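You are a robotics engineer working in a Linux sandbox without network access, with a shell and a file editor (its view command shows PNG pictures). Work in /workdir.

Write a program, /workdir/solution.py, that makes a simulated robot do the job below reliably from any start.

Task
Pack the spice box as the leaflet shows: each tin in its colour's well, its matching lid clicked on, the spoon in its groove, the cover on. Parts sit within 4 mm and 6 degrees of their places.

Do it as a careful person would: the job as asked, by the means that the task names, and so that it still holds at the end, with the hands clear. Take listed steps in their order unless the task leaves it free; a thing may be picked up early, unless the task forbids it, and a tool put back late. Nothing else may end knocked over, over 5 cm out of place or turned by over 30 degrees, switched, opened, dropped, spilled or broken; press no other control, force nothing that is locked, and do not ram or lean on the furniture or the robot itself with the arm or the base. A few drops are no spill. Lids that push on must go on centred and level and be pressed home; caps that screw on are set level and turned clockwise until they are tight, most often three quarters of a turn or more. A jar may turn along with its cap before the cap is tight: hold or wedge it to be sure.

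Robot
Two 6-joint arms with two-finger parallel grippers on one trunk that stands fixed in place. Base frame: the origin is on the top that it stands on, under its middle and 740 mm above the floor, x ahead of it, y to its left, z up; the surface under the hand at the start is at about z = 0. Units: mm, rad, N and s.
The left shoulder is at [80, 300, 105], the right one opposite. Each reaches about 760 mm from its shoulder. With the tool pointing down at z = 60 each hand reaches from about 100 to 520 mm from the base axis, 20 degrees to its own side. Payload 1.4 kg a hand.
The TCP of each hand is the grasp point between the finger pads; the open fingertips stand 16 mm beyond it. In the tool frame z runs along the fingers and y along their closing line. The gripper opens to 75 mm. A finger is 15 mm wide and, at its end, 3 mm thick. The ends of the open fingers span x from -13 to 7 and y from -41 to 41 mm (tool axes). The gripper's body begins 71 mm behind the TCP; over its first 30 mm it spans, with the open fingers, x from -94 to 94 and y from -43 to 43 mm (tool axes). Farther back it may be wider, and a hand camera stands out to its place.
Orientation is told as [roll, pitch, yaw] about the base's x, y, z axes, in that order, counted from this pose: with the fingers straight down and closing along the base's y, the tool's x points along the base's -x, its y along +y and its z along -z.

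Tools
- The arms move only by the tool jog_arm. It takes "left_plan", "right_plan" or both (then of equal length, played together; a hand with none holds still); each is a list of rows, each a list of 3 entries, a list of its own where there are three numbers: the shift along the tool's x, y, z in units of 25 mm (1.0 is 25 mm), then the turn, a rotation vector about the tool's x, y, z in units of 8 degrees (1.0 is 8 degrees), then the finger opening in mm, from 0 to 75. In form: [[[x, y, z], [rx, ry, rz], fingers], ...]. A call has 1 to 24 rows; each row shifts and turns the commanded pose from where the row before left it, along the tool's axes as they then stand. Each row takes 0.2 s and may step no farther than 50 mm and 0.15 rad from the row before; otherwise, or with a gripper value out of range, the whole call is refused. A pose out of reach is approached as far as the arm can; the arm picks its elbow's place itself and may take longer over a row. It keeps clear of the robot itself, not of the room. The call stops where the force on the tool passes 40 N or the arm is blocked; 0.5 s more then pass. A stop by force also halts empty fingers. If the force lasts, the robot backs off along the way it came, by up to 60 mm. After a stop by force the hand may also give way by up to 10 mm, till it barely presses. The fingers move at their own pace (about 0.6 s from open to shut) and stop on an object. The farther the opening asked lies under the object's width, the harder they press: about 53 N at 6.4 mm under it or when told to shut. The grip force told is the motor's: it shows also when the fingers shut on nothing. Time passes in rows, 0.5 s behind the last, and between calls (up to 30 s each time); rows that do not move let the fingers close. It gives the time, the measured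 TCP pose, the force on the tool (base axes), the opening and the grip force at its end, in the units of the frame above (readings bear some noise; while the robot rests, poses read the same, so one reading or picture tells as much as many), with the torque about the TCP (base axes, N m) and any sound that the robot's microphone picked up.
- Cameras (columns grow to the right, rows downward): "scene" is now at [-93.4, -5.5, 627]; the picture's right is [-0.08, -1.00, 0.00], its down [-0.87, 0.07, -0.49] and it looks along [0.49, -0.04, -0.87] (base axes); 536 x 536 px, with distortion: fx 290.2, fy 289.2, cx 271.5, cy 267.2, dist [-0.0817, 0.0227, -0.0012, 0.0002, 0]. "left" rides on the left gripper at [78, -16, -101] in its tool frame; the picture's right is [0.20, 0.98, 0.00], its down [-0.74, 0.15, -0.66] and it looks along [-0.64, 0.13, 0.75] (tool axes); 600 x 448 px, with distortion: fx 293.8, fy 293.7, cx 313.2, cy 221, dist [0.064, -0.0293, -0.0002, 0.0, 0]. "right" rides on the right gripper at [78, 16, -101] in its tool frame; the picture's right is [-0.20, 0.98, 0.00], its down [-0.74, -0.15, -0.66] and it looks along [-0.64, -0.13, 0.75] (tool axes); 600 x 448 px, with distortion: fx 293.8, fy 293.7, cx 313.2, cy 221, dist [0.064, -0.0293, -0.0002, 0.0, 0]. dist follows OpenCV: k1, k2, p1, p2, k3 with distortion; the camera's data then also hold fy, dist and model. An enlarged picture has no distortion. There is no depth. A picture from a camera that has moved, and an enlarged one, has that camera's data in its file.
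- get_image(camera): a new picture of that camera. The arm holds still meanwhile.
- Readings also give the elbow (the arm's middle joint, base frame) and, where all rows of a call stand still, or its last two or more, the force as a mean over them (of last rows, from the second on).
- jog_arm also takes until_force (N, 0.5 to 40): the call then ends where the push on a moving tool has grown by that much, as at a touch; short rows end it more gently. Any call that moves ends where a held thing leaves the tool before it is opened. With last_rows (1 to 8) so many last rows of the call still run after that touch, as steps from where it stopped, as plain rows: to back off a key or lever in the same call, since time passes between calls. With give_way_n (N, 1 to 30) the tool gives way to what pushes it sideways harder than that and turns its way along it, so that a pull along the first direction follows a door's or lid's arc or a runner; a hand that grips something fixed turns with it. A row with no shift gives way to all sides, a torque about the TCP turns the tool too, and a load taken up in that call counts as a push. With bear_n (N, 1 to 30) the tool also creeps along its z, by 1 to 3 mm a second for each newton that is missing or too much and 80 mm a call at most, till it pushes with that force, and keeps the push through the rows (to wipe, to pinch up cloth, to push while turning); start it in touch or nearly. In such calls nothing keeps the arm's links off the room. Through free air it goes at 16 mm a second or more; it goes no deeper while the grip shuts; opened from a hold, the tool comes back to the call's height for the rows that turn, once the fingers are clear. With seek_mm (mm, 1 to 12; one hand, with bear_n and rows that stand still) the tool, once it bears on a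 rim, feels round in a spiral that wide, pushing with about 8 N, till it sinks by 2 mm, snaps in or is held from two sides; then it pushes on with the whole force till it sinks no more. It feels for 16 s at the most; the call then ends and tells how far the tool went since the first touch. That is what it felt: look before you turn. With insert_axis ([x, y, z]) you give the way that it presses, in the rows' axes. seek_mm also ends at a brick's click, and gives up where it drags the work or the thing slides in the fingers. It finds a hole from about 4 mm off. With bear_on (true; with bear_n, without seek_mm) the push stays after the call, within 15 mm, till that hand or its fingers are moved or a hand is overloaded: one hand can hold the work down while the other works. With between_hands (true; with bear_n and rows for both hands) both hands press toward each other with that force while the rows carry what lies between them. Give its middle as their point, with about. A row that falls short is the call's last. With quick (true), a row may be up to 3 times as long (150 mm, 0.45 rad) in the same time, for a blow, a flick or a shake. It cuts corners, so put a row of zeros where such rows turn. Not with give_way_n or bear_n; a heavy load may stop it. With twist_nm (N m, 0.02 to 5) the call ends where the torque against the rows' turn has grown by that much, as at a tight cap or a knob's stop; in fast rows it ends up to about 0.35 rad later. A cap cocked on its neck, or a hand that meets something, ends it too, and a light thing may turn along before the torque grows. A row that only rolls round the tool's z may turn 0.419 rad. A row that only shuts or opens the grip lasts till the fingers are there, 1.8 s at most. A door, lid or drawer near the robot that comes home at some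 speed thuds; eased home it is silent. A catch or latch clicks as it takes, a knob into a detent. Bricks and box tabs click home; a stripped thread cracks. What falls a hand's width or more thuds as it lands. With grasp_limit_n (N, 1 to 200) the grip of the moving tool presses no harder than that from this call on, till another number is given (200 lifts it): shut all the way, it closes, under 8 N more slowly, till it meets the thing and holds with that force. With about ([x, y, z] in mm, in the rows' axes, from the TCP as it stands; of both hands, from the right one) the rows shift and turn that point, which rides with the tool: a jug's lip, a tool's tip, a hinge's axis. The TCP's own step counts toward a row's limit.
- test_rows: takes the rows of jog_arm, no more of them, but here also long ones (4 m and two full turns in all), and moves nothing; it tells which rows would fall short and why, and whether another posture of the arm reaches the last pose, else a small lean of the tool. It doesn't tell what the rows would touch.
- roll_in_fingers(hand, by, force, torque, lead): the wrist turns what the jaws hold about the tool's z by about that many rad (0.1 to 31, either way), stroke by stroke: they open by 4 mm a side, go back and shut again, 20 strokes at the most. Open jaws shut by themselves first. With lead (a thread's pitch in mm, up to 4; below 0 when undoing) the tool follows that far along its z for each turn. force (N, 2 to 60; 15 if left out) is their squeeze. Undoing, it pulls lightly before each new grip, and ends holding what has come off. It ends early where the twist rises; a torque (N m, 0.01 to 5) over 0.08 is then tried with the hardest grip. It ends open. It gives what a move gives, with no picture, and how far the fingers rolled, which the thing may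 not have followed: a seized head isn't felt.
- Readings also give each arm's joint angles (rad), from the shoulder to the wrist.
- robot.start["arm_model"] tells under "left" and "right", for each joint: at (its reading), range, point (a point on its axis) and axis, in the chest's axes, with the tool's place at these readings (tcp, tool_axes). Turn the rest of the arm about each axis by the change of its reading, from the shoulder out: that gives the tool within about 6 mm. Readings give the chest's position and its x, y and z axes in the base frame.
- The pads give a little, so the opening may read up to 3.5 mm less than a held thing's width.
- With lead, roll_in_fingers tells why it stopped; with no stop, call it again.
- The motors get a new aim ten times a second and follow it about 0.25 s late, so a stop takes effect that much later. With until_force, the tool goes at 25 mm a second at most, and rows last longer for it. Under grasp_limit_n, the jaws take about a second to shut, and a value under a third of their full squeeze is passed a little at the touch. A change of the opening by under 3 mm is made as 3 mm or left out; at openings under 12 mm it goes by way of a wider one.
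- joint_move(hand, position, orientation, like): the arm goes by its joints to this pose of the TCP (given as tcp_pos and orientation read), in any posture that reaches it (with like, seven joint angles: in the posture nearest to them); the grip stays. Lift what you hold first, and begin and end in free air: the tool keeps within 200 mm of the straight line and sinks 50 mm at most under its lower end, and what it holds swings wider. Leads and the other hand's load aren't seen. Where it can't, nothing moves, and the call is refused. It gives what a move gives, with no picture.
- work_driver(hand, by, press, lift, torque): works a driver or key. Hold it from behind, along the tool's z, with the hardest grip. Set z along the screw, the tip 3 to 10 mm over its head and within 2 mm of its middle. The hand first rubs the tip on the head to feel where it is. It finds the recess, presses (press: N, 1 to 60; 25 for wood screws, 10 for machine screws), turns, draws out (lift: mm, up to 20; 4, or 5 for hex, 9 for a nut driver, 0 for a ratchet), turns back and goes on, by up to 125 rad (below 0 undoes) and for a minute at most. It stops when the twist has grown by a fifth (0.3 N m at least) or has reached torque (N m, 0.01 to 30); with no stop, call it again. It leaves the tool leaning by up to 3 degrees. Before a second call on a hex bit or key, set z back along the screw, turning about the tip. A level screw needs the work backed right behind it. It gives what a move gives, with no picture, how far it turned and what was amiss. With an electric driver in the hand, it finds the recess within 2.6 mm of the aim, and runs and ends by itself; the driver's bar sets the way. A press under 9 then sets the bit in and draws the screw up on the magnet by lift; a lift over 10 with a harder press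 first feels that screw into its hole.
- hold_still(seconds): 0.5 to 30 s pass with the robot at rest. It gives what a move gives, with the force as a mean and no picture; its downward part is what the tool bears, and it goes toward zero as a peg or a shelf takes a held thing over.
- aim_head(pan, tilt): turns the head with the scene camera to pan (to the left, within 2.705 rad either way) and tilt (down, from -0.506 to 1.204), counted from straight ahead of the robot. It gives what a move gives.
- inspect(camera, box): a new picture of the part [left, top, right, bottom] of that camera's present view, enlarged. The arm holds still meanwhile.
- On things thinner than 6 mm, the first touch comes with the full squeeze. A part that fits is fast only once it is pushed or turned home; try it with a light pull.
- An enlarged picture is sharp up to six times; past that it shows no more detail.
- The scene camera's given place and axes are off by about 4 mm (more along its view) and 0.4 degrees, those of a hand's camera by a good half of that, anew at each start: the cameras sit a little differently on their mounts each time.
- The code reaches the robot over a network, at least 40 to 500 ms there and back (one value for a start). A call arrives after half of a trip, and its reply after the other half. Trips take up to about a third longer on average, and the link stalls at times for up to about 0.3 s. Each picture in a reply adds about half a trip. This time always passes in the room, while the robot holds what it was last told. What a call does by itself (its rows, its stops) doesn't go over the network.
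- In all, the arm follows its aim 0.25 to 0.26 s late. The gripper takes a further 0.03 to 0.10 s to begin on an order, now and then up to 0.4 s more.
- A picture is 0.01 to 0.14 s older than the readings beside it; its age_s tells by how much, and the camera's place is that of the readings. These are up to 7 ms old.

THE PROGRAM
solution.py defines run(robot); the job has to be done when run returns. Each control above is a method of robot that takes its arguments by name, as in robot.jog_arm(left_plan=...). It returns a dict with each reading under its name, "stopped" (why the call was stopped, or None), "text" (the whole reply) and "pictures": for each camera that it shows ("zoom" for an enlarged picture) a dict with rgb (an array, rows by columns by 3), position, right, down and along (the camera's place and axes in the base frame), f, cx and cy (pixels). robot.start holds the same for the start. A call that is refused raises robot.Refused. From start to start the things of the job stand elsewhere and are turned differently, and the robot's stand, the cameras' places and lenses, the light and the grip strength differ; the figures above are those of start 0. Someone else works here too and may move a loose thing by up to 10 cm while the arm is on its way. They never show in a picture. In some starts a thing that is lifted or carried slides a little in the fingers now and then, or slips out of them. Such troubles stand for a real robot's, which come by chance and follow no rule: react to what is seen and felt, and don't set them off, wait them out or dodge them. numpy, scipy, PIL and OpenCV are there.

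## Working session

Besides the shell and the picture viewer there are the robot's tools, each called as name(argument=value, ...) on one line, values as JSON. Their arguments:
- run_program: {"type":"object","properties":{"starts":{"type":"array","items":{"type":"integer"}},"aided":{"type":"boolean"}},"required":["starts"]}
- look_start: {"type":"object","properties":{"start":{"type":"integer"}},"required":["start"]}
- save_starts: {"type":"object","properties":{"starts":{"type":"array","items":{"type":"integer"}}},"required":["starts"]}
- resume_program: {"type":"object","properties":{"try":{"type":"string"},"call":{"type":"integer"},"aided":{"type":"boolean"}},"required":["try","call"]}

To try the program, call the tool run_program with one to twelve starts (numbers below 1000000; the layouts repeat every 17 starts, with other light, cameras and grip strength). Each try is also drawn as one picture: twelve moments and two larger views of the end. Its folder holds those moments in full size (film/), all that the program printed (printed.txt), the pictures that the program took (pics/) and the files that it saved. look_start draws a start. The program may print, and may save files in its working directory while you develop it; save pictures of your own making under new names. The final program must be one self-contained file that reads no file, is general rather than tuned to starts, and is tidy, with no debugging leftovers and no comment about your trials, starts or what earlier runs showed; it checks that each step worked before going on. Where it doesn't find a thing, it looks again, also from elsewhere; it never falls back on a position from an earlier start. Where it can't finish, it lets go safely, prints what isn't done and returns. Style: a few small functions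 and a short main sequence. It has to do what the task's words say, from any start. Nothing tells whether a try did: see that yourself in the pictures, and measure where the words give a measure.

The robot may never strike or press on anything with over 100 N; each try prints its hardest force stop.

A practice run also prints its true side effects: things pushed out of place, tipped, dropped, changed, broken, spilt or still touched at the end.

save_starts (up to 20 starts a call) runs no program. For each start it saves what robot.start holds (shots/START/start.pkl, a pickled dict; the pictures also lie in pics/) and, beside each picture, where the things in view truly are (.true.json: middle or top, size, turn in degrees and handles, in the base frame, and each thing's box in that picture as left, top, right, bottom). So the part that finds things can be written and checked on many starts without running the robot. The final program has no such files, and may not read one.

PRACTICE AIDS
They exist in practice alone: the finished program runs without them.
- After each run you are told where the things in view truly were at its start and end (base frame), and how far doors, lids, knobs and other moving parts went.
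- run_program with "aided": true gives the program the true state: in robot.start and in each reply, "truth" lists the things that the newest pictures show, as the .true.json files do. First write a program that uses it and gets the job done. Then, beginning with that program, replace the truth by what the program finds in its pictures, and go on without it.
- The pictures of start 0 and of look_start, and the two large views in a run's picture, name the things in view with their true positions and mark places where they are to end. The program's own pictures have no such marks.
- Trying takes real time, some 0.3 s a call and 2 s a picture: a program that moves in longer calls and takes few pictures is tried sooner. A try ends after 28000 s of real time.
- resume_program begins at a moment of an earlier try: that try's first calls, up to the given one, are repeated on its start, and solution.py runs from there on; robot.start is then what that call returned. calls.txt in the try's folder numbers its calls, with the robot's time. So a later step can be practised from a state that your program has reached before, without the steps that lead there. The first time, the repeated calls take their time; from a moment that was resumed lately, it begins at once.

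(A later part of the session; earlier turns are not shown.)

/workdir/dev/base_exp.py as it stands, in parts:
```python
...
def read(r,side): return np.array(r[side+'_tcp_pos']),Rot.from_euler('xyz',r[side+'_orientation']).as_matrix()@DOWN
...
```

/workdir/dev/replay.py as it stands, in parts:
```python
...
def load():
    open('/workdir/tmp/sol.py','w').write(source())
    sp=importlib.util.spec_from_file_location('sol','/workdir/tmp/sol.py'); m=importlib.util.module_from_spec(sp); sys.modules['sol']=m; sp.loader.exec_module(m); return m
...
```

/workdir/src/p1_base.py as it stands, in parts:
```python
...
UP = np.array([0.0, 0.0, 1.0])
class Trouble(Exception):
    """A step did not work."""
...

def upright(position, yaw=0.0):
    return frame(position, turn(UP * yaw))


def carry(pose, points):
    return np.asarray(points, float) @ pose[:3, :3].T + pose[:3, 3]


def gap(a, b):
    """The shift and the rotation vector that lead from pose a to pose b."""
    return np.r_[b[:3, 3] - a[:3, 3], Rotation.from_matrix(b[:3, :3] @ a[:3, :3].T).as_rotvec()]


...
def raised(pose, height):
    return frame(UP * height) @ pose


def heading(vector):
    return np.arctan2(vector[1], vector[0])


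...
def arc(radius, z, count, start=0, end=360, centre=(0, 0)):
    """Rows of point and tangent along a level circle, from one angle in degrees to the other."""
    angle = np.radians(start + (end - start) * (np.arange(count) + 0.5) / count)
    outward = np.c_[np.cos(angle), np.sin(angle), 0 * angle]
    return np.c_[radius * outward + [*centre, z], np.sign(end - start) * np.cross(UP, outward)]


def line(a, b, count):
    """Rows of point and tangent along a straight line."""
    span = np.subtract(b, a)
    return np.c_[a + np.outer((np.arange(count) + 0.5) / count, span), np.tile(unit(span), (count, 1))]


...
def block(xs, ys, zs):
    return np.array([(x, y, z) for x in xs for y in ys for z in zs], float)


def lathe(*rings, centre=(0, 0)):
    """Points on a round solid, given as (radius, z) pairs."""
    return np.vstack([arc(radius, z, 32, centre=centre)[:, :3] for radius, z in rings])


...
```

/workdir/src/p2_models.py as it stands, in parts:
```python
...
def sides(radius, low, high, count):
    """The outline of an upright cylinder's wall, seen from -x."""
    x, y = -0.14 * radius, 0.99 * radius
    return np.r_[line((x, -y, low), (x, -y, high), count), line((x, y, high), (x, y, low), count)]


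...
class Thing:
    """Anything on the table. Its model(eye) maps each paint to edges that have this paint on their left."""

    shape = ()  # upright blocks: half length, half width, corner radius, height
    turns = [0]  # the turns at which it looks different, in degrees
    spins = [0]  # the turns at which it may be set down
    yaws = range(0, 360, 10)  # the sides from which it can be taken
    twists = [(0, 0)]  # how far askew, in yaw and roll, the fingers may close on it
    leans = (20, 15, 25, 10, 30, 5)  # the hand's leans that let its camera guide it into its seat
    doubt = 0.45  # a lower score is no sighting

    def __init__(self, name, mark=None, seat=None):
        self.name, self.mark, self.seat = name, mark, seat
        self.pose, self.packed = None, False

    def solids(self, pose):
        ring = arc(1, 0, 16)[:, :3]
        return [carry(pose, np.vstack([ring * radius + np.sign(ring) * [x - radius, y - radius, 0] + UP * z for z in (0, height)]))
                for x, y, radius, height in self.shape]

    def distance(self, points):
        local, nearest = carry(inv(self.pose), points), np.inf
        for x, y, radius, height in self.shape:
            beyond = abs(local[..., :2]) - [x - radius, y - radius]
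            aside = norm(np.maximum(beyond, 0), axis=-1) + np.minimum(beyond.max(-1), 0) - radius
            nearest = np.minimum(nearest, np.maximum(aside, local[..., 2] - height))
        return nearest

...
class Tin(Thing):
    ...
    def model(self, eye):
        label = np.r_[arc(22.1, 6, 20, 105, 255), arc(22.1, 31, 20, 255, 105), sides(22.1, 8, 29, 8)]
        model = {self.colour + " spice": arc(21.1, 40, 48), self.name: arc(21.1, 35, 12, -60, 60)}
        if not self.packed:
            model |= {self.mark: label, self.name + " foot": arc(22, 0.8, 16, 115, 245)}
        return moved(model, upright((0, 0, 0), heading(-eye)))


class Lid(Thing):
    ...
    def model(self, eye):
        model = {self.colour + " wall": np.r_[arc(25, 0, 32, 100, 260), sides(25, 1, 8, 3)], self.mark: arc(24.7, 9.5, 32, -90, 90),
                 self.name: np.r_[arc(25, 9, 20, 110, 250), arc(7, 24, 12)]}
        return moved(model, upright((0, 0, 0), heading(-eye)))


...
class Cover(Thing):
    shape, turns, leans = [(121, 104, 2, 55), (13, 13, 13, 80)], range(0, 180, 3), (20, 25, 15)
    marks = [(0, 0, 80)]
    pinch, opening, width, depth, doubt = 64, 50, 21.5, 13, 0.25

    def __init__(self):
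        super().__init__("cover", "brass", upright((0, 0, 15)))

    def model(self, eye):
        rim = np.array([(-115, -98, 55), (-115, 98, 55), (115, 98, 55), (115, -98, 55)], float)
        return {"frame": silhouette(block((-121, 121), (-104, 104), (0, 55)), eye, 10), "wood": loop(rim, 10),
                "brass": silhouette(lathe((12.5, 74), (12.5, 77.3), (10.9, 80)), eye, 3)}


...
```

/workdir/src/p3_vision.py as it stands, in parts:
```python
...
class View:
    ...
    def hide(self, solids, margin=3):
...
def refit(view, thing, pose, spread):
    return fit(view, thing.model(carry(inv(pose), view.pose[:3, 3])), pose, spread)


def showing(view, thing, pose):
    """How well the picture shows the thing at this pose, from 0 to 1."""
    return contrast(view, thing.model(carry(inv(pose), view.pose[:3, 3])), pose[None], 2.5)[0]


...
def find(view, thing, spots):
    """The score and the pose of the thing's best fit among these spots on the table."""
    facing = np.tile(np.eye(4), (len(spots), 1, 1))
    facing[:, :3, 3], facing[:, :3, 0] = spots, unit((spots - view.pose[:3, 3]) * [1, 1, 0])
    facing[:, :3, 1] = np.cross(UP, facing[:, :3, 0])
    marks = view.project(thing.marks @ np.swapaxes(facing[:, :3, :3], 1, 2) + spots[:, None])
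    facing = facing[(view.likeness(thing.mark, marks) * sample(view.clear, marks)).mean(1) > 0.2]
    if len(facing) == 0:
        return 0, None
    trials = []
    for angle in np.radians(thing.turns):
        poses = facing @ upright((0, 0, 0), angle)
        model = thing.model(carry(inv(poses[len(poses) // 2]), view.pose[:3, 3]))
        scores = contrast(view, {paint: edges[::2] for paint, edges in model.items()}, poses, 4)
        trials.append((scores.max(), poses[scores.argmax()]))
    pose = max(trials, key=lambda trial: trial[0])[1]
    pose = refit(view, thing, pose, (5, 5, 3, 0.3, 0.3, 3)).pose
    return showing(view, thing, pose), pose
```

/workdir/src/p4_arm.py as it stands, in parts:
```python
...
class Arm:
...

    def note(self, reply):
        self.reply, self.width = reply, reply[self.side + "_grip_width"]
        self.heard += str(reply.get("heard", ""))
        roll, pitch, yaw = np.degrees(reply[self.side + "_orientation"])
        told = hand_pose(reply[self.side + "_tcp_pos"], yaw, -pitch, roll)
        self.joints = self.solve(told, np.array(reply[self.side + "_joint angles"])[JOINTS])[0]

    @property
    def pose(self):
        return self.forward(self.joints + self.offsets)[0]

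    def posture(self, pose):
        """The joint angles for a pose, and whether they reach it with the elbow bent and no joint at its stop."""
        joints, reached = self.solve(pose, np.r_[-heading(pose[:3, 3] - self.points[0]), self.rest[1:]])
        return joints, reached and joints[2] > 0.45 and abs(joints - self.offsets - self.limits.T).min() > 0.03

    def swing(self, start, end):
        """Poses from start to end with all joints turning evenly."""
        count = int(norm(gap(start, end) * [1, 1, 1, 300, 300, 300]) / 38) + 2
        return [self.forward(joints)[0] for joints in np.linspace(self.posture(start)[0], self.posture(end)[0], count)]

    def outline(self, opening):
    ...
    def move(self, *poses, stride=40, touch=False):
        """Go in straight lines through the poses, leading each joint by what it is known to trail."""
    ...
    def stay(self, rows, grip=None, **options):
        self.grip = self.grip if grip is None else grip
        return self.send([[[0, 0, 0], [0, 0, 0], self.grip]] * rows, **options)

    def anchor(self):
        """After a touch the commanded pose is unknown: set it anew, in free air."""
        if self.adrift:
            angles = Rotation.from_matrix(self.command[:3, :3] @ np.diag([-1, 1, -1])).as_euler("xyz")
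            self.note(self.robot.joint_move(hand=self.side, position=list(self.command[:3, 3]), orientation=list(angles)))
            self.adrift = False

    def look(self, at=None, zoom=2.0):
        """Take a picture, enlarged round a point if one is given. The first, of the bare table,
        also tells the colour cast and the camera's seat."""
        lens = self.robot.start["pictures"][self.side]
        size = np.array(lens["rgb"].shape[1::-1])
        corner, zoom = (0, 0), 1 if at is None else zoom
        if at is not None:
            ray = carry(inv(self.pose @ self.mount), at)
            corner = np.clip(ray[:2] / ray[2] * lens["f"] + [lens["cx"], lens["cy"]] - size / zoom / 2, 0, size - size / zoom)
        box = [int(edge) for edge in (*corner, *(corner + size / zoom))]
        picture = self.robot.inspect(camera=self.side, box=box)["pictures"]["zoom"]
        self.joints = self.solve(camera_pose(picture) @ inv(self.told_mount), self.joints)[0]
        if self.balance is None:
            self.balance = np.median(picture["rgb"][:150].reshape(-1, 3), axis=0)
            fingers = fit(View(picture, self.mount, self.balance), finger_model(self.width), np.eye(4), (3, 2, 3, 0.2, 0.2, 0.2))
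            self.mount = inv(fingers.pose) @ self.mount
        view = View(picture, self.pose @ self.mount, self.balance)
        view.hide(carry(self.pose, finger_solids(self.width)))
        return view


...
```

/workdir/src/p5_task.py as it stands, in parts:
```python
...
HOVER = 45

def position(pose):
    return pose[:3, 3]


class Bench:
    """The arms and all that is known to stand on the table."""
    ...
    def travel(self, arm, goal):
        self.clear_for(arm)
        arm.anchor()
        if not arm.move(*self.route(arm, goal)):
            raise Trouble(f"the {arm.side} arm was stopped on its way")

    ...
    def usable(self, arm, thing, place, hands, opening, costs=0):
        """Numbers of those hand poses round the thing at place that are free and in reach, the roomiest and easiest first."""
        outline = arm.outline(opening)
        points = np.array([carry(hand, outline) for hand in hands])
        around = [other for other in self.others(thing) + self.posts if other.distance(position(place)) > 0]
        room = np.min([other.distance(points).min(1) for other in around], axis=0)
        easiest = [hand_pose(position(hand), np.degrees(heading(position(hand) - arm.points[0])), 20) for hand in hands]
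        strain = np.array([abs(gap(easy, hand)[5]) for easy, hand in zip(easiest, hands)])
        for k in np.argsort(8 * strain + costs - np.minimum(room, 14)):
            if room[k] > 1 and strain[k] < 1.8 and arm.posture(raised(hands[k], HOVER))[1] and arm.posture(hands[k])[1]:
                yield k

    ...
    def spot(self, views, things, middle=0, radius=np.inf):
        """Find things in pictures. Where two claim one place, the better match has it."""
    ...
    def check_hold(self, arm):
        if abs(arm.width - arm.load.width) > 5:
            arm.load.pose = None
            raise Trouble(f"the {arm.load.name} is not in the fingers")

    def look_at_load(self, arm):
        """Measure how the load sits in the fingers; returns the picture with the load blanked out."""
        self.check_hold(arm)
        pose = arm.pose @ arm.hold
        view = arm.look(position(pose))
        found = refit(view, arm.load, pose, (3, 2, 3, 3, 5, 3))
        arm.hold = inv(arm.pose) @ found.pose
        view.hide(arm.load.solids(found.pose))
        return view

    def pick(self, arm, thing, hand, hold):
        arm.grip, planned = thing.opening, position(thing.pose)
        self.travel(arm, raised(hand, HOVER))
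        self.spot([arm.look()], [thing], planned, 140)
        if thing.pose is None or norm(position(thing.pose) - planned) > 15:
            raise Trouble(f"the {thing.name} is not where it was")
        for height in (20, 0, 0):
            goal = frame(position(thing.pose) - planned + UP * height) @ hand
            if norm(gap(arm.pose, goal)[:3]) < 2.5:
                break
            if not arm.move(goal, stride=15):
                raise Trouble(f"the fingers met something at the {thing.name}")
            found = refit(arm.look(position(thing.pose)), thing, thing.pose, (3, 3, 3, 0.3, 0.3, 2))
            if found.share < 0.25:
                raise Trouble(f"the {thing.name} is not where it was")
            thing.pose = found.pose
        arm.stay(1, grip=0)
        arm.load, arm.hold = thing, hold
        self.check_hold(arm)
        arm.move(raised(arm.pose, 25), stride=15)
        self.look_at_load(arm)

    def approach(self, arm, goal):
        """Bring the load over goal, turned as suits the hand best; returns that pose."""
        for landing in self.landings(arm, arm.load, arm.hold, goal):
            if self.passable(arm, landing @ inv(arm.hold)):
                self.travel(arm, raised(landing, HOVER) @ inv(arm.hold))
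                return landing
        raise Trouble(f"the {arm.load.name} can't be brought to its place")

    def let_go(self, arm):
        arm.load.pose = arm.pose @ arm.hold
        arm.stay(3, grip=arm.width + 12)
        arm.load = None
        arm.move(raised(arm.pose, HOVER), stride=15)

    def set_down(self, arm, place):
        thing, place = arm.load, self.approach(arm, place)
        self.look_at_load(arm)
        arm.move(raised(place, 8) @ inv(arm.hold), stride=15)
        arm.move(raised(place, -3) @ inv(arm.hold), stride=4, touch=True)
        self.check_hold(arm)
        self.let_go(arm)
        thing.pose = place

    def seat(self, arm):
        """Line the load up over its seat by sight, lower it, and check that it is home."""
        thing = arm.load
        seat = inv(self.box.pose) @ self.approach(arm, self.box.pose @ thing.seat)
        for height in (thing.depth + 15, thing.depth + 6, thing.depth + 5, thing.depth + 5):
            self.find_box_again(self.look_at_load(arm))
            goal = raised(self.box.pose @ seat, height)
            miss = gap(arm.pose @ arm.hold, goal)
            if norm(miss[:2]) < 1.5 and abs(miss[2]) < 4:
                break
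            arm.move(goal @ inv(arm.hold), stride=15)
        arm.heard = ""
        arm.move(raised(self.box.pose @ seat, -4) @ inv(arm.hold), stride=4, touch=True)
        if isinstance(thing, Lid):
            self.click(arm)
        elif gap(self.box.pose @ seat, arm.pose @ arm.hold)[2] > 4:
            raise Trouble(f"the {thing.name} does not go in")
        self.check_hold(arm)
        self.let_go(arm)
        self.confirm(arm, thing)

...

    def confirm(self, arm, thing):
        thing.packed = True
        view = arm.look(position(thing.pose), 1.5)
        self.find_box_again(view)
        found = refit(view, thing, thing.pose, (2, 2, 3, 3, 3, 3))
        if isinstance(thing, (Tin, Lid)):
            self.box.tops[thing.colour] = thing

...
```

```bash
cd /workdir && cp -r src src_v2 && python - <<'E'
import re
def sub(f,a,b):
    s=open(f).read(); assert s.count(a)==1,(f,a,s.count(a)); open(f,'w').write(s.replace(a,b))
p2='src/p2_models.py'; p3='src/p3_vision.py'; p4='src/p4_arm.py'; p5='src/p5_task.py'; p1='src/p1_base.py'
sub(p2,'''np.r_[arc(22.1, 6, 20, 105, 255), arc(22.1, 31, 20, 255, 105), sides(22.1, 8, 29, 8)]''','''np.r_[arc(22.1, 7, 20, 105, 255), arc(22.1, 30.8, 20, 255, 105), sides(22.1, 9, 29, 8)]''')
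sub(p2,'''arc(21.1, 40, 48), self.name: arc(21.1, 35, 12, -60, 60)''','''arc(21, 40, 48), self.name: arc(21, 35.1, 12, -60, 60)''')
sub(p2,'arc(22, 0.8, 16, 115, 245)','arc(22, 1.4, 16, 115, 245)')
sub(p2,'''np.r_[arc(25, 0, 32, 100, 260), sides(25, 1, 8, 3)], self.mark: arc(24.7, 9.5, 32, -90, 90),
                 self.name: np.r_[arc(25, 9, 20, 110, 250), arc(7, 24, 12)]}''','''np.r_[arc(25, -0.5, 32, 100, 260), sides(25, 1, 8, 3)], self.mark: arc(24.5, 9.3, 32, -90, 90),
                 self.name: np.r_[arc(25, 8.6, 20, 110, 250), arc(7.1, 24, 12)]}''')
sub(p2,'''    def solids(self, pose):
        ring''','''    @property
    def handle(self):
        """The level pose of the point at which the fingers take it."""
        return upright(carry(self.pose, UP * self.pinch), heading(self.pose[:3, 0]))

    def solids(self, pose):
        ring''')
sub(p3,'(5, 5, 3, 0.3, 0.3, 3)','(5, 5, 3, 1, 1, 3)')
sub(p5,'''def position(pose):
    return pose[:3, 3]


''','')
sub(p1,'''def upright(''','''def position(pose):
    return pose[:3, 3]


def upright(''')
sub(p5,'''        easiest = [''','''        sights = np.array([line(position(hand @ arm.mount), position(place) + UP * thing.pinch / 2, 15)[:, :3] for hand in hands])
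        blind = np.min([other.distance(sights).min(1) for other in around], axis=0) < 0
        easiest = [''')
sub(p5,'np.argsort(8 * strain + costs - np.minimum(room, 14))','np.argsort(8 * strain + 6 * blind + costs - np.minimum(room, 14))')
sub(p5,'''        found = refit(view, arm.load, pose, (3, 2, 3, 3, 5, 3))
''','''        found = refit(view, arm.load, pose, (4, 4, 4, 4, 4, 3))
''')
s=open(p5).read()
a=s.index('    def pick('); b=s.index('    def approach(')
s=s[:a]+'''    def look_at(self, arm, thing):
        """Measure from close by where a thing stands."""
        view = arm.look(position(thing.pose), thing.zoom)
        found = refit(view, thing, thing.pose, (5, 5, 4, 1.5, 1.5, 2))
        if found.share < 0.4 or showing(view, thing, found.pose) < thing.doubt / 2:
            self.spot([arm.look()], [thing], position(thing.pose), 140)
            raise Trouble(f"the {thing.name} is not where it was")
        thing.pose = found.pose

    def pick(self, arm, thing, hand, hold):
        arm.grip, grasp = thing.opening, inv(thing.handle) @ hand
        self.travel(arm, raised(hand, HOVER))
        for height in (25, 0, 0):
            self.look_at(arm, thing)
            goal = raised(thing.handle @ grasp, height)
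            if height == 0 and norm(gap(arm.pose, goal)[:3]) < 2.5:
                break
            if not arm.move(goal, stride=15):
                raise Trouble(f"the fingers met something at the {thing.name}")
        arm.stay(1, grip=0)
        arm.load, arm.hold = thing, hold
        self.check_hold(arm)
        arm.move(raised(arm.pose, 25), stride=15)
        self.look_at_load(arm)

'''+s[b:]
open(p5,'w').write(s)
sub(p5,'view = arm.look(position(pose))','view = arm.look(position(pose), arm.load.zoom)')
sub(p5,'''        view.hide(arm.load.solids(found.pose))
''','''        view.hide(arm.load.opaque(found.pose))
''')
sub(p2,'''    doubt = 0.45  # a lower score is no sighting
''','''    doubt = 0.45  # a lower score is no sighting
    zoom = 2  # how far a close picture of it may be enlarged
''')
sub(p2,'''    def distance(self, points):''','''    def opaque(self, pose):
        return self.solids(pose)

    def distance(self, points):''')
sub(p2,'''    pinch, opening, width, depth, doubt = 64, 50, 21.5, 13, 0.25

    def __init__(self):
        super().__init__("cover", "brass", upright((0, 0, 15)))
''','''    pinch, opening, width, depth, doubt, zoom = 64, 50, 21.5, 13, 0.25, 1

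    def __init__(self):
        super().__init__("cover", "brass", upright((0, 0, 15)))

    def opaque(self, pose):
        """The knob and the four walls; the top is glass."""
        walls = [block((x * 115, x * 121), (-104, 104), (0, 55)) for x in (-1, 1)] + [block((-121, 121), (y * 98, y * 104), (0, 55)) for y in (-1, 1)]
        return [carry(pose, solid) for solid in (*walls, lathe((13, 52), (13, 80)))]
''')
sub(p2,'''range(0, 180, 3), (20, 25, 15)
    marks = [(0, 0, 80)]''','''range(0, 180, 3), (20, 25, 15)
    spins, marks = [0, 180], [(0, 0, 80)]''')
sub(p4,'''        corner, zoom = (0, 0), 1 if at is None else zoom
        if at is not None:
''','''        corner = (0, 0)
        if zoom > 1:
''')
sub(p4,'def look(self, at=None, zoom=2.0):','def look(self, at=None, zoom=1):')
sub(p5,'''        arm.stay(3, grip=arm.width + 12)
        arm.load = None
''','''        arm.grip, arm.load = arm.width + 12, None
        arm.move(*[arm.pose] * 3, touch=True)
''')
sub(p5,'''        arm.move(raised(place, 8) @ inv(arm.hold), stride=15)
        arm.move(raised(place, -3) @ inv(arm.hold), stride=4, touch=True)
''','''        arm.move(raised(place, 12) @ inv(arm.hold), stride=15)
        arm.move(raised(place, -8) @ inv(arm.hold), stride=4, touch=True)
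''')
sub(p5,'''        arm.move(*[arm.pose] * 3, touch=True)
''','''        arm.anchor()
        arm.move(*[arm.pose] * 3, touch=True)
''') if 0 else None
E
grep -n "let_go" -A3 runs/014_start11/out.txt | grep -A3 "let_go yaw" | sed -n 1,40p | cut -c1-190; grep -B3 "heard" runs/014_start11/out.txt | cut -c1-190 | head -20
```

```text
48:  91.3 #60   let_go yaw -31 lean 20 roll -0 in box [ 0.5 -0.4 -0.8] F [-0.6, -0.3, 4.6]
49:  94.2 #62       move l let_go [450.7  33.9  87.3] err [ 1.2  0.2 -0.9] [-0.2 -0.1 -0. ] F [0.5, -0.1, -0.5] w 54.20
50-  94.2 #63       fit find_box_again box v28 0.68/60 sc0.27 d [-0.  -0.3 -0.4] [-0.1  0.1 -0.1] at [378.3  93.3  -5.7]
51-  94.2 #63       fit confirm red tin v28 1.00/48 sc0.41 d [-0.7  0.   1.3] [-0.4  0.7 -0. ] at [453.7  32.2   3.6]
--
68: 112.8 #79   let_go yaw 60 lean 20 roll -1 in box [-254.4 -137.    -6.6] F [-0.2, -1.4, 5.9]
69: 116.2 #81       move r let_go [196.2 -44.6  82.3] err [-0.  -0.6 -0.2] [ 0.2 -0.1  0.1] F [-0.2, 0.6, -1.3] w 54.20
70- 116.2 #81 == advance black tin [200.  -40.   -5.7]
71- 119.8 #82       move r travel [ 300. -310.  200.] err [-0.3  1.5  0.4] [-0.1 -0.1  0.3] F [-1.3, 0.3, -1.1] w 54.20
--
92: 136.8 #100   let_go yaw -62 lean 19 roll 0 in box [ 0.5 -0.8 -2.1] F [-0.7, -0.1, 1.7]
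93: 139.6 #102       move l let_go [453.5  96.   88.3] err [ 1.4 -0.7 -0.6] [ 0.  0. -0.] F [-0.8, 1.5, -1.4] w 54.20
94- 139.6 #103       fit find_box_again box v41 0.74/91 sc0.27 d [-0.  -0.1  0.7] [-0.1  0.1  0.1] at [378.4  93.7  -4.5]
95- 139.6 #103       fit confirm black tin v41 1.00/48 sc0.68 d [-1.6  0.2 -0.1] [-0.5  0.9 -0. ] at [453.8  93.6   3.3]
--
120: 157.3 #123   let_go yaw -51 lean 20 roll 0 in box [ 0.4  0.3 -1.9] F [0.8, -0.3, 3.8]
121: 160.1 #125       move l let_go [453.7 155.2  86.3] err [ 1.6 -0.9  1.5] [-0.1 -0.1 -0.1] F [0.0, 0.0, 0.2] w 54.50
122- 160.1 #126       fit find_box_again box v50 0.58/94 sc0.26 d [ 0.4 -0.6 -0. ] [-0.1  0.1  0.2] at [378.5  92.7  -5. ]
123- 160.1 #126       fit confirm yellow tin v50 1.00/48 sc0.22 d [-0.5 -0.1 -0.3] [-0.3  0.9  0. ] at [455.6 151.7   2.8]
--
150: 180.5 #149   let_go yaw -29 lean 23 roll -0 in box [ 0.4 -1.6 -2.8] F [-3.0, 1.8, 17.8]
151- 182.6 #150    > jog_arm {} {'left hand out of reach, approached as far as the arm can': "row 1 (row 1: the arm can't take that pose from this posture; short by 0.0 mm and 0.052 rad)"}
152: 184.0 #151       move l let_go [452.1  33.5 108.8] err [  0.2  -0.4 -46.3] [-0.4 -0.5 -0. ] F [-2.4, 1.4, 0.7] w 26.50
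153- 184.0 #152       fit find_box_again box v59 0.59/59 sc0.27 d [-1.8 -0.3  0.4] [ 0.   0.1 -0.3] at [377.   91.5  -6.7]
--
181: 202.7 #175   let_go yaw -31 lean 21 roll 0 in box [ 1.4 -1.1 -3.6] F [-1.2, -0.6, 10.6]
182: 206.3 #177       move l let_go [453.7  92.7 107.9] err [  1.3   0.5 -16.5] [ 0.2  0.2 -0.2] F [-1.8, -0.1, -0.6] w 26.00
183- 206.3 #178       fit find_box_again box v68 0.55/103 sc0.29 d [-0.6 -0.  -0.5] [-0.1  0.  -0.2] at [379.4  93.9  -6.3]
184- 206.3 #178       fit confirm black lid v68 0.47/33 sc0.45 d [-0.7 -0.3 -0.7] [-1.7 -2.3  0. ] at [455.8  92.6  34. ]
--
210: 227.3 #201   let_go yaw -20 lean 18 roll -2 in box [ 2.5  0.2 -4.4] F [-4.5, 0.8, 17.1]
211: 231.4 #203       move l let_go [457.7 154.3 108. ] err [  4.5  -0.9 -29.1] [-0.1  0.4  0. ] F [-1.4, 1.0, -0.7] w 26.50
212- 231.4 #204       fit find_box_again box v77 0.36/64 sc0.11 d [ 0.2 -0.3  0.7] [-0.1  0.   0.5] at [379.   94.6  -5.7]
213- 231.4 #204       fit confirm yellow lid v77 0.51/36 sc0.10 d [-0.8  0.5 -0.6] [-0.4 -2.6  0.2] at [456.1 154.   34.6]
--
238: 250.4 #225   let_go yaw -30 lean 20 roll 0 in box [ 0.  -1.1 -1.1] F [-0.4, 1.1, 2.6]
239: 253.3 #227       move l let_go [389.6  34.4  85.9] err [1.4 0.4 0.7] [-0.2 -0.2 -0. ] F [-0.4, -0.3, -0.6] w 54.50
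240- 253.3 #228       fit find_box_again box v86 0.57/124 sc0.41 d [-0.1 -0.  -0.4] [-0.2  0.2 -0.1] at [377.9  93.4  -5. ]
241- 253.3 #228       fit confirm brown tin v86 0.94/45 sc0.13 d [-0.8 -0.2  1.2] [-0.4  0.8 -0. ] at [393.2  32.9   4.3]
--
 174.4 #145       fit find_box_again box v58 0.97/30 sc0.14 d [ 0.6 -0.7 -0.6] [-0.  0. -0.] at [378.8  91.9  -7.1]
 175.5 #146       move l seat [453.3  34.4  75.8] err [-1.1  1.4 -0.7] [0.2 0.2 0. ] F [-1.1, 1.0, -1.7] w 14.00
 176.9 #147       move l seat [453.3  34.4  59.8] err [ 0.1 -2.1  3.6] [-0.3 -0.3 -0.1] F [-1.1, 0.7, 5.2] w 14.00
 180.5 #149    > jog_arm {'bear_n': 22} {'heard': 'snap'}
--
 198.2 #172       fit find_box_again box v67 0.57/61 sc0.16 d [0.6 0.4 0.4] [-0.1 -0.  -0.4] at [380.   94.   -5.9]
 199.3 #173       move l seat [453.1  94.4  77. ] err [-1.7 -0.   0.1] [-0.   0.2 -0. ] F [-1.9, 1.2, -0.2] w 13.80
 200.9 #174       move l seat [453.1  94.4  61. ] err [ 0.6 -0.7  5.6] [-0.  -0.2  0. ] F [-1.0, -0.2, 4.7] w 13.80
 202.7 #175    > jog_arm {'bear_n': 14} {'heard': 'snap'}
--
 221.8 #198       fit look_at_load yellow lid v76 0.38/23 sc0.21 d [ 0.2 -0.4  0.8] [ 0.3 -2.9 -0.1] at [457.7 153.2  46.9]
 221.8 #198       fit find_box_again box v76 0.39/30 sc0.10 d [-0.8  0.1  0.6] [-0.  -0.  -0.3] at [378.8  94.8  -6.4]
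 223.7 #199       move l seat [456.7 153.9  60.4] err [1.1 0.2 3.8] [-0.1 -0.4  0.1] F [-2.0, 1.0, 0.6] w 14.50
 227.3 #201    > jog_arm {'bear_n': 22} {'heard': 'snap'}
```

```bash
cd /workdir && cat > dev/ed.py <<'E'
p1='src/p1_base.py'; p2='src/p2_models.py'; p3='src/p3_vision.py'; p4='src/p4_arm.py'; p5='src/p5_task.py'
def sub(f,a,b):
    s=open(f).read(); assert s.count(a)==1,(f,a,s.count(a)); open(f,'w').write(s.replace(a,b))
def cut(f,a,b,new):
    s=open(f).read(); i=s.index(a); j=s.index(b,i) if b else len(s); open(f,'w').write(s[:i]+new+s[j:])
E
python - <<'E'
import sys; sys.path.insert(0,'dev')
from ed import *
sub(p5,'''        arm.grip, arm.load = arm.width + 12, None
        arm.move(*[arm.pose] * 3, touch=True)
''','''        arm.move(arm.pose, touch=True)
        arm.stay(2, grip=arm.width + 12)
        arm.load = None
''')
cut(p5,'        arm.heard = ""\n','    def confirm(','''        self.press_home(arm, self.box.pose @ seat)
        self.let_go(arm)
        self.confirm(arm, thing)

    def press_home(self, arm, seat):
        """Lower the load into its seat; a lid is pressed ever harder until it clicks."""
        arm.heard, clicks = "", isinstance(arm.load, Lid)
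        for depth in (4, 12, 20, 28, 36) if clicks else (4, 10):
            arm.move(raised(seat, -depth) @ inv(arm.hold), stride=4, touch=True)
            self.check_hold(arm)
            if "snap" in arm.heard if clicks else gap(seat, arm.pose @ arm.hold)[2] < 3:
                return
        raise Trouble(f"the {arm.load.name} does not go home")

''')
E
dev/build.sh
```

```text
1031 solution.py
```

run_program(starts=[17,20,22,28,31])

```text
start 17: the program ran to its end; ended at 423 s after 326 calls; force stops 0; side effects: none; picture: runs/015_start17/film.png
truly, at the start (base frame, mm): spice box middle [394.0, 114.0, 14.0], turned -94.0 degrees; yellow turmeric tin middle [367.0, 268.0, 20.0], turned -83.0 degrees; black pepper tin middle [226.0, -306.0, 20.0], turned -65.0 degrees; red chilli tin middle [433.0, 364.0, 20.0], turned -85.0 degrees; green fennel tin middle [216.0, 248.0, 20.0], turned -75.0 degrees; white salt tin middle [433.0, -402.0, 20.0], turned -90.0 degrees; brown cumin tin middle [352.0, 364.0, 20.0], turned -77.0 degrees; orange sambar tin middle [169.0, -396.0, 20.0], turned -110.0 degrees; purple mustard tin middle [445.0, 290.0, 20.0], turned -82.0 degrees; blue dal tin middle [272.0, 338.0, 20.0], turned -82.0 degrees; spice box cover middle [410.0, -254.0, 40.0], turned -91.0 degrees; yellow tin lid middle [174.0, 175.0, 12.0], turned -13.0 degrees; black tin lid middle [489.0, -47.0, 12.0], turned 21.0 degrees; red tin lid middle [522.0, 283.0, 12.0], turned 9.0 degrees; green tin lid middle [135.0, -82.0, 12.0], turned -20.0 degrees; white tin lid middle [523.0, 360.0, 12.0], turned 6.0 degrees
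truly, at the end (base frame, mm): spice box middle [394.0, 114.0, 14.0], turned -94.0 degrees; yellow turmeric tin middle [475.0, 169.0, 28.0], turned -128.0 degrees; red chilli tin middle [467.0, 48.0, 28.0], turned -130.0 degrees; green fennel tin middle [216.0, 248.0, 20.0], turned -75.0 degrees; white salt tin middle [433.0, -402.0, 20.0], turned -90.0 degrees; brown cumin tin middle [352.0, 364.0, 20.0], turned -77.0 degrees; orange sambar tin middle [169.0, -396.0, 20.0], turned -110.0 degrees; purple mustard tin middle [445.0, 290.0, 20.0], turned -82.0 degrees; blue dal tin middle [272.0, 338.0, 20.0], turned -82.0 degrees; spice box cover middle [410.0, -254.0, 40.0], turned -91.0 degrees; black tin lid middle [489.0, -47.0, 12.0], turned 21.0 degrees; red tin lid middle [216.0, -23.0, 12.0], turned -52.0 degrees; green tin lid middle [135.0, -82.0, 12.0], turned -20.0 degrees; white tin lid middle [523.0, 360.0, 12.0], turned 6.0 degrees; brown tin lid middle [618.0, -387.0, 12.0], turned -19.0 degrees; orange tin lid middle [674.0, 254.0, 12.0], turned 8.0 degrees
the red lid does not go home
the red lid does not go home
the red lid does not go home
the red lid does not go home
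the red lid does not go home
the red lid does not go home
Not packed: red lid, black lid, yellow lid, brown tin, white tin, green tin, brown lid, white lid, green lid, blue tin, purple tin, orange tin, blue lid, purple lid, orange lid, spoon, cover

start 20: the program ran to its end; ended at 383 s after 259 calls; force stops 0; side effects: none; picture: runs/015_start20/film.png
truly, at the start (base frame, mm): spice box middle [396.0, 108.0, 14.0], turned -89.0 degrees; yellow turmeric tin middle [347.0, 273.0, 20.0], turned -90.0 degrees; black pepper tin middle [340.0, -391.0, 20.0], turned -85.0 degrees; red chilli tin middle [442.0, 385.0, 20.0], turned -114.0 degrees; green fennel tin middle [228.0, 280.0, 20.0], turned -110.0 degrees; white salt tin middle [407.0, -388.0, 20.0], turned -93.0 degrees; brown cumin tin middle [359.0, 370.0, 20.0], turned -103.0 degrees; orange sambar tin middle [218.0, -366.0, 20.0], turned -99.0 degrees; purple mustard tin middle [442.0, 290.0, 20.0], turned -76.0 degrees; blue dal tin middle [241.0, 380.0, 20.0], turned -99.0 degrees; spice spoon middle [560.0, 170.0, 10.0], turned -76.0 degrees; spice box cover middle [399.0, -238.0, 40.0], turned -88.0 degrees; yellow tin lid middle [184.0, 207.0, 12.0], turned 12.0 degrees; black tin lid middle [491.0, -72.0, 12.0], turned 22.0 degrees; red tin lid middle [512.0, 273.0, 12.0], turned 0.0 degrees; green tin lid middle [102.0, -107.0, 12.0], turned 34.0 degrees
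truly, at the end (base frame, mm): spice box middle [396.0, 108.0, 14.0], turned -89.0 degrees; yellow turmeric tin middle [471.0, 171.0, 28.0], turned -134.0 degrees; black pepper tin middle [474.0, 111.0, 28.0], turned -65.0 degrees; red chilli tin middle [474.0, 51.0, 28.0], turned -146.0 degrees; green fennel tin middle [228.0, 280.0, 20.0], turned -110.0 degrees; white salt tin middle [407.0, -388.0, 20.0], turned -93.0 degrees; brown cumin tin middle [359.0, 370.0, 20.0], turned -103.0 degrees; orange sambar tin middle [218.0, -366.0, 20.0], turned -99.0 degrees; purple mustard tin middle [442.0, 290.0, 20.0], turned -76.0 degrees; blue dal tin middle [241.0, 380.0, 20.0], turned -99.0 degrees; spice spoon middle [560.0, 170.0, 10.0], turned -76.0 degrees; spice box cover middle [399.0, -238.0, 40.0], turned -88.0 degrees; yellow tin lid middle [184.0, 207.0, 12.0], turned 12.0 degrees; black tin lid middle [491.0, -72.0, 12.0], turned 22.0 degrees; red tin lid middle [220.0, 40.0, 12.0], turned -60.0 degrees; green tin lid middle [102.0, -107.0, 12.0], turned 34.0 degrees
the red lid does not go home
the red lid does not go home
the red lid does not go home
the red lid does not go home
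the left arm was stopped on its way
the red lid is not in the fingers
Not packed: red lid, black lid, yellow lid, brown tin, white tin, green tin, brown lid, white lid, green lid, blue tin, purple tin, orange tin, blue lid, purple lid, orange lid, spoon, cover

start 22: the program ran to its end; ended at 444 s after 379 calls; force stops 0; side effects: none; picture: runs/015_start22/film.png
truly, at the start (base frame, mm): spice box middle [397.0, 111.0, 14.0], turned -87.0 degrees; yellow turmeric tin middle [368.0, 263.0, 20.0], turned -96.0 degrees; black pepper tin middle [352.0, -380.0, 20.0], turned -91.0 degrees; red chilli tin middle [425.0, 376.0, 20.0], turned -83.0 degrees; green fennel tin middle [197.0, 245.0, 20.0], turned -119.0 degrees; white salt tin middle [447.0, -399.0, 20.0], turned -92.0 degrees; brown cumin tin middle [339.0, 347.0, 20.0], turned -98.0 degrees; orange sambar tin middle [175.0, -363.0, 20.0], turned -95.0 degrees; purple mustard tin middle [438.0, 295.0, 20.0], turned -68.0 degrees; blue dal tin middle [205.0, 350.0, 20.0], turned -99.0 degrees; spice box cover middle [403.0, -224.0, 40.0], turned -86.0 degrees; yellow tin lid middle [208.0, 171.0, 12.0], turned 0.0 degrees; black tin lid middle [433.0, -47.0, 12.0], turned -18.0 degrees; red tin lid middle [521.0, 278.0, 12.0], turned 5.0 degrees; green tin lid middle [168.0, -97.0, 12.0], turned -11.0 degrees; white tin lid middle [511.0, 370.0, 12.0], turned 11.0 degrees
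truly, at the end (base frame, mm): spice box middle [398.0, 111.0, 14.0], turned -87.0 degrees; yellow turmeric tin middle [471.0, 175.0, 28.0], turned -138.0 degrees; black pepper tin middle [475.0, 114.0, 28.0], turned -99.0 degrees; red chilli tin middle [477.0, 55.0, 28.0], turned -134.0 degrees; green fennel tin middle [197.0, 245.0, 20.0], turned -119.0 degrees; white salt tin middle [447.0, -399.0, 20.0], turned -92.0 degrees; brown cumin tin middle [339.0, 347.0, 20.0], turned -98.0 degrees; orange sambar tin middle [175.0, -363.0, 20.0], turned -95.0 degrees; purple mustard tin middle [438.0, 295.0, 20.0], turned -68.0 degrees; blue dal tin middle [205.0, 350.0, 20.0], turned -99.0 degrees; spice spoon middle [586.0, 177.0, 10.0], turned -57.0 degrees; spice box cover middle [403.0, -224.0, 40.0], turned -86.0 degrees; black tin lid middle [433.0, -47.0, 12.0], turned -18.0 degrees; red tin lid middle [247.0, -56.0, 12.0], turned -40.0 degrees; green tin lid middle [168.0, -97.0, 12.0], turned -11.0 degrees; white tin lid middle [511.0, 370.0, 12.0], turned 11.0 degrees
the left arm was stopped on its way
the red tin is not in the fingers
the red lid does not go home
the red lid does not go home
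the red lid does not go home
the red lid does not go home
the red lid does not go home
the red lid does not go home
Not packed: red lid, black lid, yellow lid, brown tin, white tin, green tin, brown lid, white lid, green lid, blue tin, purple tin, orange tin, blue lid, purple lid, orange lid, spoon, cover

start 28: the program ran to its end; ended at 726 s after 764 calls; force stops 0; side effects: none; picture: runs/015_start28/film.png
truly, at the start (base frame, mm): spice box middle [389.0, 104.0, 14.0], turned -90.0 degrees; yellow turmeric tin middle [357.0, 271.0, 20.0], turned -77.0 degrees; black pepper tin middle [339.0, -404.0, 20.0], turned -96.0 degrees; red chilli tin middle [432.0, 363.0, 20.0], turned -113.0 degrees; green fennel tin middle [234.0, 276.0, 20.0], turned -67.0 degrees; white salt tin middle [404.0, -397.0, 20.0], turned -87.0 degrees; brown cumin tin middle [341.0, 383.0, 20.0], turned -100.0 degrees; orange sambar tin middle [159.0, -267.0, 20.0], turned -119.0 degrees; purple mustard tin middle [424.0, 259.0, 20.0], turned -101.0 degrees; blue dal tin middle [259.0, 378.0, 20.0], turned -78.0 degrees; spice spoon middle [593.0, 173.0, 10.0], turned -104.0 degrees; spice box cover middle [408.0, -248.0, 40.0], turned -91.0 degrees; yellow tin lid middle [217.0, 177.0, 12.0], turned 0.0 degrees; black tin lid middle [454.0, -53.0, 12.0], turned -26.0 degrees; red tin lid middle [504.0, 267.0, 12.0], turned -5.0 degrees; green tin lid middle [121.0, -66.0, 12.0], turned -23.0 degrees
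truly, at the end (base frame, mm): spice box middle [390.0, 104.0, 14.0], turned -90.0 degrees; yellow turmeric tin middle [468.0, 163.0, 28.0], turned -125.0 degrees; black pepper tin middle [468.0, 103.0, 28.0], turned -14.0 degrees; red chilli tin middle [468.0, 43.0, 28.0], turned -153.0 degrees; green fennel tin middle [408.0, 163.0, 28.0], turned -73.0 degrees; white salt tin middle [408.0, 104.0, 28.0], turned -65.0 degrees; brown cumin tin middle [221.0, -33.0, 20.0], turned 179.0 degrees; orange sambar tin middle [159.0, -267.0, 20.0], turned -119.0 degrees; purple mustard tin middle [424.0, 259.0, 20.0], turned -101.0 degrees; blue dal tin middle [259.0, 378.0, 20.0], turned -78.0 degrees; spice spoon middle [606.0, 247.0, 10.0], turned -117.0 degrees; spice box cover middle [408.0, -247.0, 40.0], turned -91.0 degrees; yellow tin lid middle [468.0, 163.0, 53.0], turned 23.0 degrees; black tin lid middle [468.0, 103.0, 53.0], turned 1.0 degrees; red tin lid middle [468.0, 43.0, 53.0], turned -25.0 degrees; green tin lid middle [121.0, -66.0, 12.0], turned -23.0 degrees
the red lid does not go home
the fingers met something at the yellow lid
no hand can take the yellow lid
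the fingers met something at the yellow lid
the yellow lid does not go home
the white tin is not where it was
the white tin is not where it was
the brown lid does not go home
the brown lid does not go home
the brown lid does not go home
the brown lid does not go home
the brown lid is not where it was
Not packed: brown lid, white lid, green lid, blue tin, purple tin, orange tin, blue lid, purple lid, orange lid, spoon, cover

start 31: the program ran to its end; ended at 414 s after 323 calls; force stops 0; side effects: none; picture: runs/015_start31/film.png
truly, at the start (base frame, mm): spice box middle [404.0, 101.0, 14.0], turned -87.0 degrees; yellow turmeric tin middle [348.0, 274.0, 20.0], turned -101.0 degrees; black pepper tin middle [356.0, -398.0, 20.0], turned -85.0 degrees; red chilli tin middle [439.0, 375.0, 20.0], turned -85.0 degrees; green fennel tin middle [262.0, 265.0, 20.0], turned -89.0 degrees; white salt tin middle [426.0, -390.0, 20.0], turned -99.0 degrees; brown cumin tin middle [339.0, 359.0, 20.0], turned -82.0 degrees; orange sambar tin middle [260.0, -405.0, 20.0], turned -104.0 degrees; purple mustard tin middle [424.0, 290.0, 20.0], turned -94.0 degrees; blue dal tin middle [251.0, 352.0, 20.0], turned -58.0 degrees; spice spoon middle [578.0, 168.0, 10.0], turned -80.0 degrees; spice box cover middle [401.0, -243.0, 40.0], turned -89.0 degrees; yellow tin lid middle [190.0, 204.0, 12.0], turned 5.0 degrees; black tin lid middle [452.0, -77.0, 12.0], turned -10.0 degrees; red tin lid middle [503.0, 279.0, 12.0], turned 10.0 degrees; white tin lid middle [510.0, 357.0, 12.0], turned 3.0 degrees
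truly, at the end (base frame, mm): spice box middle [404.0, 101.0, 14.0], turned -87.0 degrees; yellow turmeric tin middle [478.0, 166.0, 28.0], turned -149.0 degrees; black pepper tin middle [482.0, 106.0, 28.0], turned -6.0 degrees; red chilli tin middle [485.0, 45.0, 28.0], turned -131.0 degrees; green fennel tin middle [262.0, 265.0, 20.0], turned -89.0 degrees; white salt tin middle [426.0, -390.0, 20.0], turned -99.0 degrees; brown cumin tin middle [339.0, 359.0, 20.0], turned -82.0 degrees; orange sambar tin middle [260.0, -405.0, 20.0], turned -104.0 degrees; purple mustard tin middle [424.0, 290.0, 20.0], turned -94.0 degrees; blue dal tin middle [251.0, 352.0, 20.0], turned -58.0 degrees; spice spoon middle [578.0, 168.0, 10.0], turned -80.0 degrees; spice box cover middle [401.0, -243.0, 40.0], turned -89.0 degrees; yellow tin lid middle [190.0, 204.0, 12.0], turned 5.0 degrees; black tin lid middle [452.0, -77.0, 12.0], turned -10.0 degrees; red tin lid middle [205.0, -59.0, 12.0], turned -50.0 degrees; green tin lid middle [172.0, -180.0, 12.0], turned -11.0 degrees
the red lid does not go home
the red lid does not go home
the red lid does not go home
the red lid does not go home
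the red lid does not go home
the red lid does not go home
Not packed: red lid, black lid, yellow lid, brown tin, white tin, green tin, brown lid, white lid, green lid, blue tin, purple tin, orange tin, blue lid, purple lid, orange lid, spoon, cover
```

```bash
cd /workdir && awk '/advance red lid/{f=1} f' runs/015_start31/out.txt | sed -n 1,34p | cut -c1-190; grep -c heard runs/015*/out.txt; grep -A12 -B12 "stopped" runs/015_start22/out.txt | cut -c1-200 | sed -n 8,22p
```

```text
 193.5 #133 == advance red lid [502.7 278.9 -11.2]
 193.5 #134   pick left red lid [498.2 279.   18. ] yaw 1 lean 20 roll -0
 196.9 #135       move l travel [498.2 279.   63. ] err [ 1.8 -0.4  4.3] [ 0.1 -0.5 -0.1] F [1.2, 0.7, 0.7] w 40.30
 196.9 #136       fit look_at red lid v52 0.95/97 sc0.80 d [-1.5 -1.   3.1] [ 0.2  0.6 -0.2] at [501.2 277.9  -8.1]
 198.5 #137       move l pick [496.8 278.   46.1] err [ 1.2 -1.5  3.7] [-0.2 -0.3 -0.2] F [-0.3, -0.1, 0.0] w 40.30
 198.5 #138       fit look_at red lid v53 0.96/98 sc0.78 d [-0.5 -0.8 -0.7] [-0.   0.1 -0.1] at [500.7 277.1  -8.8]
 199.9 #139       move l pick [496.3 277.2  20.4] err [ 2.  -1.1  0.9] [ 0.1 -0.1 -0.1] F [-0.1, 0.1, 1.1] w 40.30
 199.9 #140       fit look_at red lid v54 0.90/83 sc0.67 d [-0.3 -1.1  1. ] [ 0.1 -0.2  0.2] at [500.5 276.   -7.8]
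 202.5 #142       move l pick [500.6 276.9  46.5] err [ 0.3  0.1 -1. ] [-0.  0. -0.] F [0.4, -0.2, -2.1] w 13.70
 202.5 #143       fit look_at_load red lid v55 0.97/84 sc0.51 d [-3.3  0.5 -0.4] [-0.1  1.3  1. ] at [502.5 277.5  15.9]
 202.5 #143   seat red lid
 205.8 #145       move l travel [477.1  43.6 112.1] err [-0.4 -1.6  2.5] [-0.1  0.1  0.3] F [-1.6, 0.8, -1.3] w 13.70
 205.8 #146       fit look_at_load red lid v56 0.93/79 sc0.51 d [-0.2 -0.2 -0.2] [-0.1  0.2  0.8] at [478.4  41.4  84.9]
 205.8 #146       fit find_box_again box v56 0.99/73 sc0.21 d [-0.  -0.1 -1.1] [-0.1  0.3 -0.8] at [398.4  98.4  -4.4]
 207.3 #147       move l seat [476.2  42.4  88.2] err [ 1.6  0.3 -5.6] [-0.   0.4  0. ] F [2.3, -2.2, 0.3] w 13.70
 207.3 #148       fit look_at_load red lid v57 0.91/78 sc0.42 d [-0.6  0.2  1. ] [ 0.3 -0.1 -2. ] at [478.8  42.5  53.9]
 207.3 #148       fit find_box_again box v57 0.94/48 sc0.16 d [0.6 1.3 1. ] [-0.1  0.4  0.2] at [399.   99.7  -3.4]
 209.6 #149       move l press_home [477.3  43.9  62.8] err [ 1.8 -1.4  5.2] [-0.3 -1.3 -0.2] F [2.8, -1.9, 0.4] w 13.70
 211.2 #150       move l press_home [477.3  43.9  54.8] err [ 1.6 -0.3  9.4] [-0.7 -0.8  0.1] F [-0.7, -0.3, 8.5] w 13.70
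 212.9 #151       move l press_home [477.3  43.9  46.8] err [ 1.1 -1.1 17.1] [-1.  -1.7  0. ] F [0.0, -0.6, 8.7] w 13.70
 214.9 #152       move l press_home [477.3  43.9  38.8] err [ 1.5 -0.6 24.7] [-1.2 -2.1  0. ] F [-1.8, 1.0, 8.6] w 13.70
 217.5 #153       move l press_home [477.3  43.9  30.8] err [ 1.4 -1.4 31.9] [-1.4 -2.5  0. ] F [-3.7, 2.8, 11.7] w 13.70
 217.5 #153 TROUBLE the red lid does not go home
 218.8 #154       move l recover [478.8  42.5  87.7] err [-1.3  1.6 -4.5] [0.1 0.2 0. ] F [0.4, 0.3, -1.0] w 13.70
 218.8 #154   set_down red lid [200. -60.  -5.]
 222.2 #156       move l travel [199.1 -58.8  69.3] err [-0.2  1.5 -0.8] [ 0.  -0.1 -0.1] F [0.6, -0.6, 1.0] w 13.70
 222.2 #157       fit look_at_load red lid v58 0.95/84 sc0.69 d [ 0.2  0.  -0.2] [ 0.7  0.2 -1.6] at [200.1 -58.4  39. ]
 223.8 #158       move l set_down [198.7 -58.4  36.4] err [-0.4  0.1  0.7] [ 0.   0.  -0.3] F [-0.6, 1.0, 0.7] w 13.70
 225.8 #159       move l set_down [198.7 -58.4  16.4] err [0.7 0.2 9.6] [-0.1 -0.  -0.1] F [0.1, 1.4, 9.1] w 13.70
 225.8 #159   let_go yaw -65 lean 22 roll -0 in box [-282.8  -89.7  -40.9] F [0.1, 1.4, 9.1]
 226.7 #160       move l let_go [199.4 -58.2  26. ] err [ 0.5 -0.   0.7] [-0.  0. -0.] F [0.0, -0.7, 0.0] w 13.70
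 229.4 #162       move l let_go [199.4 -58.5  71.7] err [0.3 1.2 3. ] [-0.4 -0.2  0.1] F [0.0, 0.5, -1.2] w 25.90
 229.4 #162 == advance red lid [200. -60.  -5.]
 229.4 #163   pick left red lid [198.3 -55.9  24.2] yaw -67 lean 20 roll 0
runs/015_start17/out.txt:0
runs/015_start20/out.txt:0
runs/015_start22/out.txt:0
runs/015_start28/out.txt:4
runs/015_start31/out.txt:0
  94.4 #48       move l pick [415.9 369.5  33.7] err [-0.1 -1.4 -0.9] [-0.2  0.2 -0. ] F [0.4, 0.6, 0.6] w 64.00
  94.4 #49       fit look_at red tin v23 1.00/132 sc0.61 d [-0.1 -0.1  0.1] [0.  0.1 0.5] at [419.4 370.1  -8.5]
  97.1 #51       move l pick [415.6 368.4  57.4] err [ 0.1 -0.2 -2.8] [-0.2  0.7 -0. ] F [-0.4, 0.7, -1.6] w 43.10
  97.1 #52       fit look_at_load red tin v24 0.98/109 sc0.39 d [0.2 1.4 1.2] [0.7 0.1 0.6] at [419.1 369.8  13.4]
  97.1 #52   seat red tin
  98.8 #54    > jog_arm {} {'stopped': 'stopped in row 4 (left hand): the held thing left the tool; the commanded pose is now the measured one', 'stopped in row 4 (left hand)': 'the held thing left th
  98.8 #54       move l travel [465.   50.4  85.1] err [-12.3 250.4   9.1] [ 0.7  0.4 26.9] F [-1.5, -0.2, -0.9] w 0.00
  98.8 #54 TROUBLE the left arm was stopped on its way
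  99.8 #55       move l recover [452.7 300.7 119.1] err [ 0.4  0.8 -0.4] [-0.1 -0.1  0.1] F [-0.2, -0.6, -1.1] w 0.00
  99.8 #55   set_down red tin [240.  -60.   -7.8]
 104.8 #58       move l travel [237.3 -55.9  78.3] err [-0.3  1.1 -1.5] [0.3 0.5 0.2] F [0.7, -1.0, 0.6] w 0.00
 104.8 #58 TROUBLE the red tin is not in the fingers
 104.8 #58 == advance red tin None
 104.8 #58   SEARCH red tin
 107.2 #59       move l travel [170. 130. 180.] err [1.3 0.2 0.1] [-0.6 -0.3 -0.1] F [0.3, -0.7, 1.0] w 75.00
```

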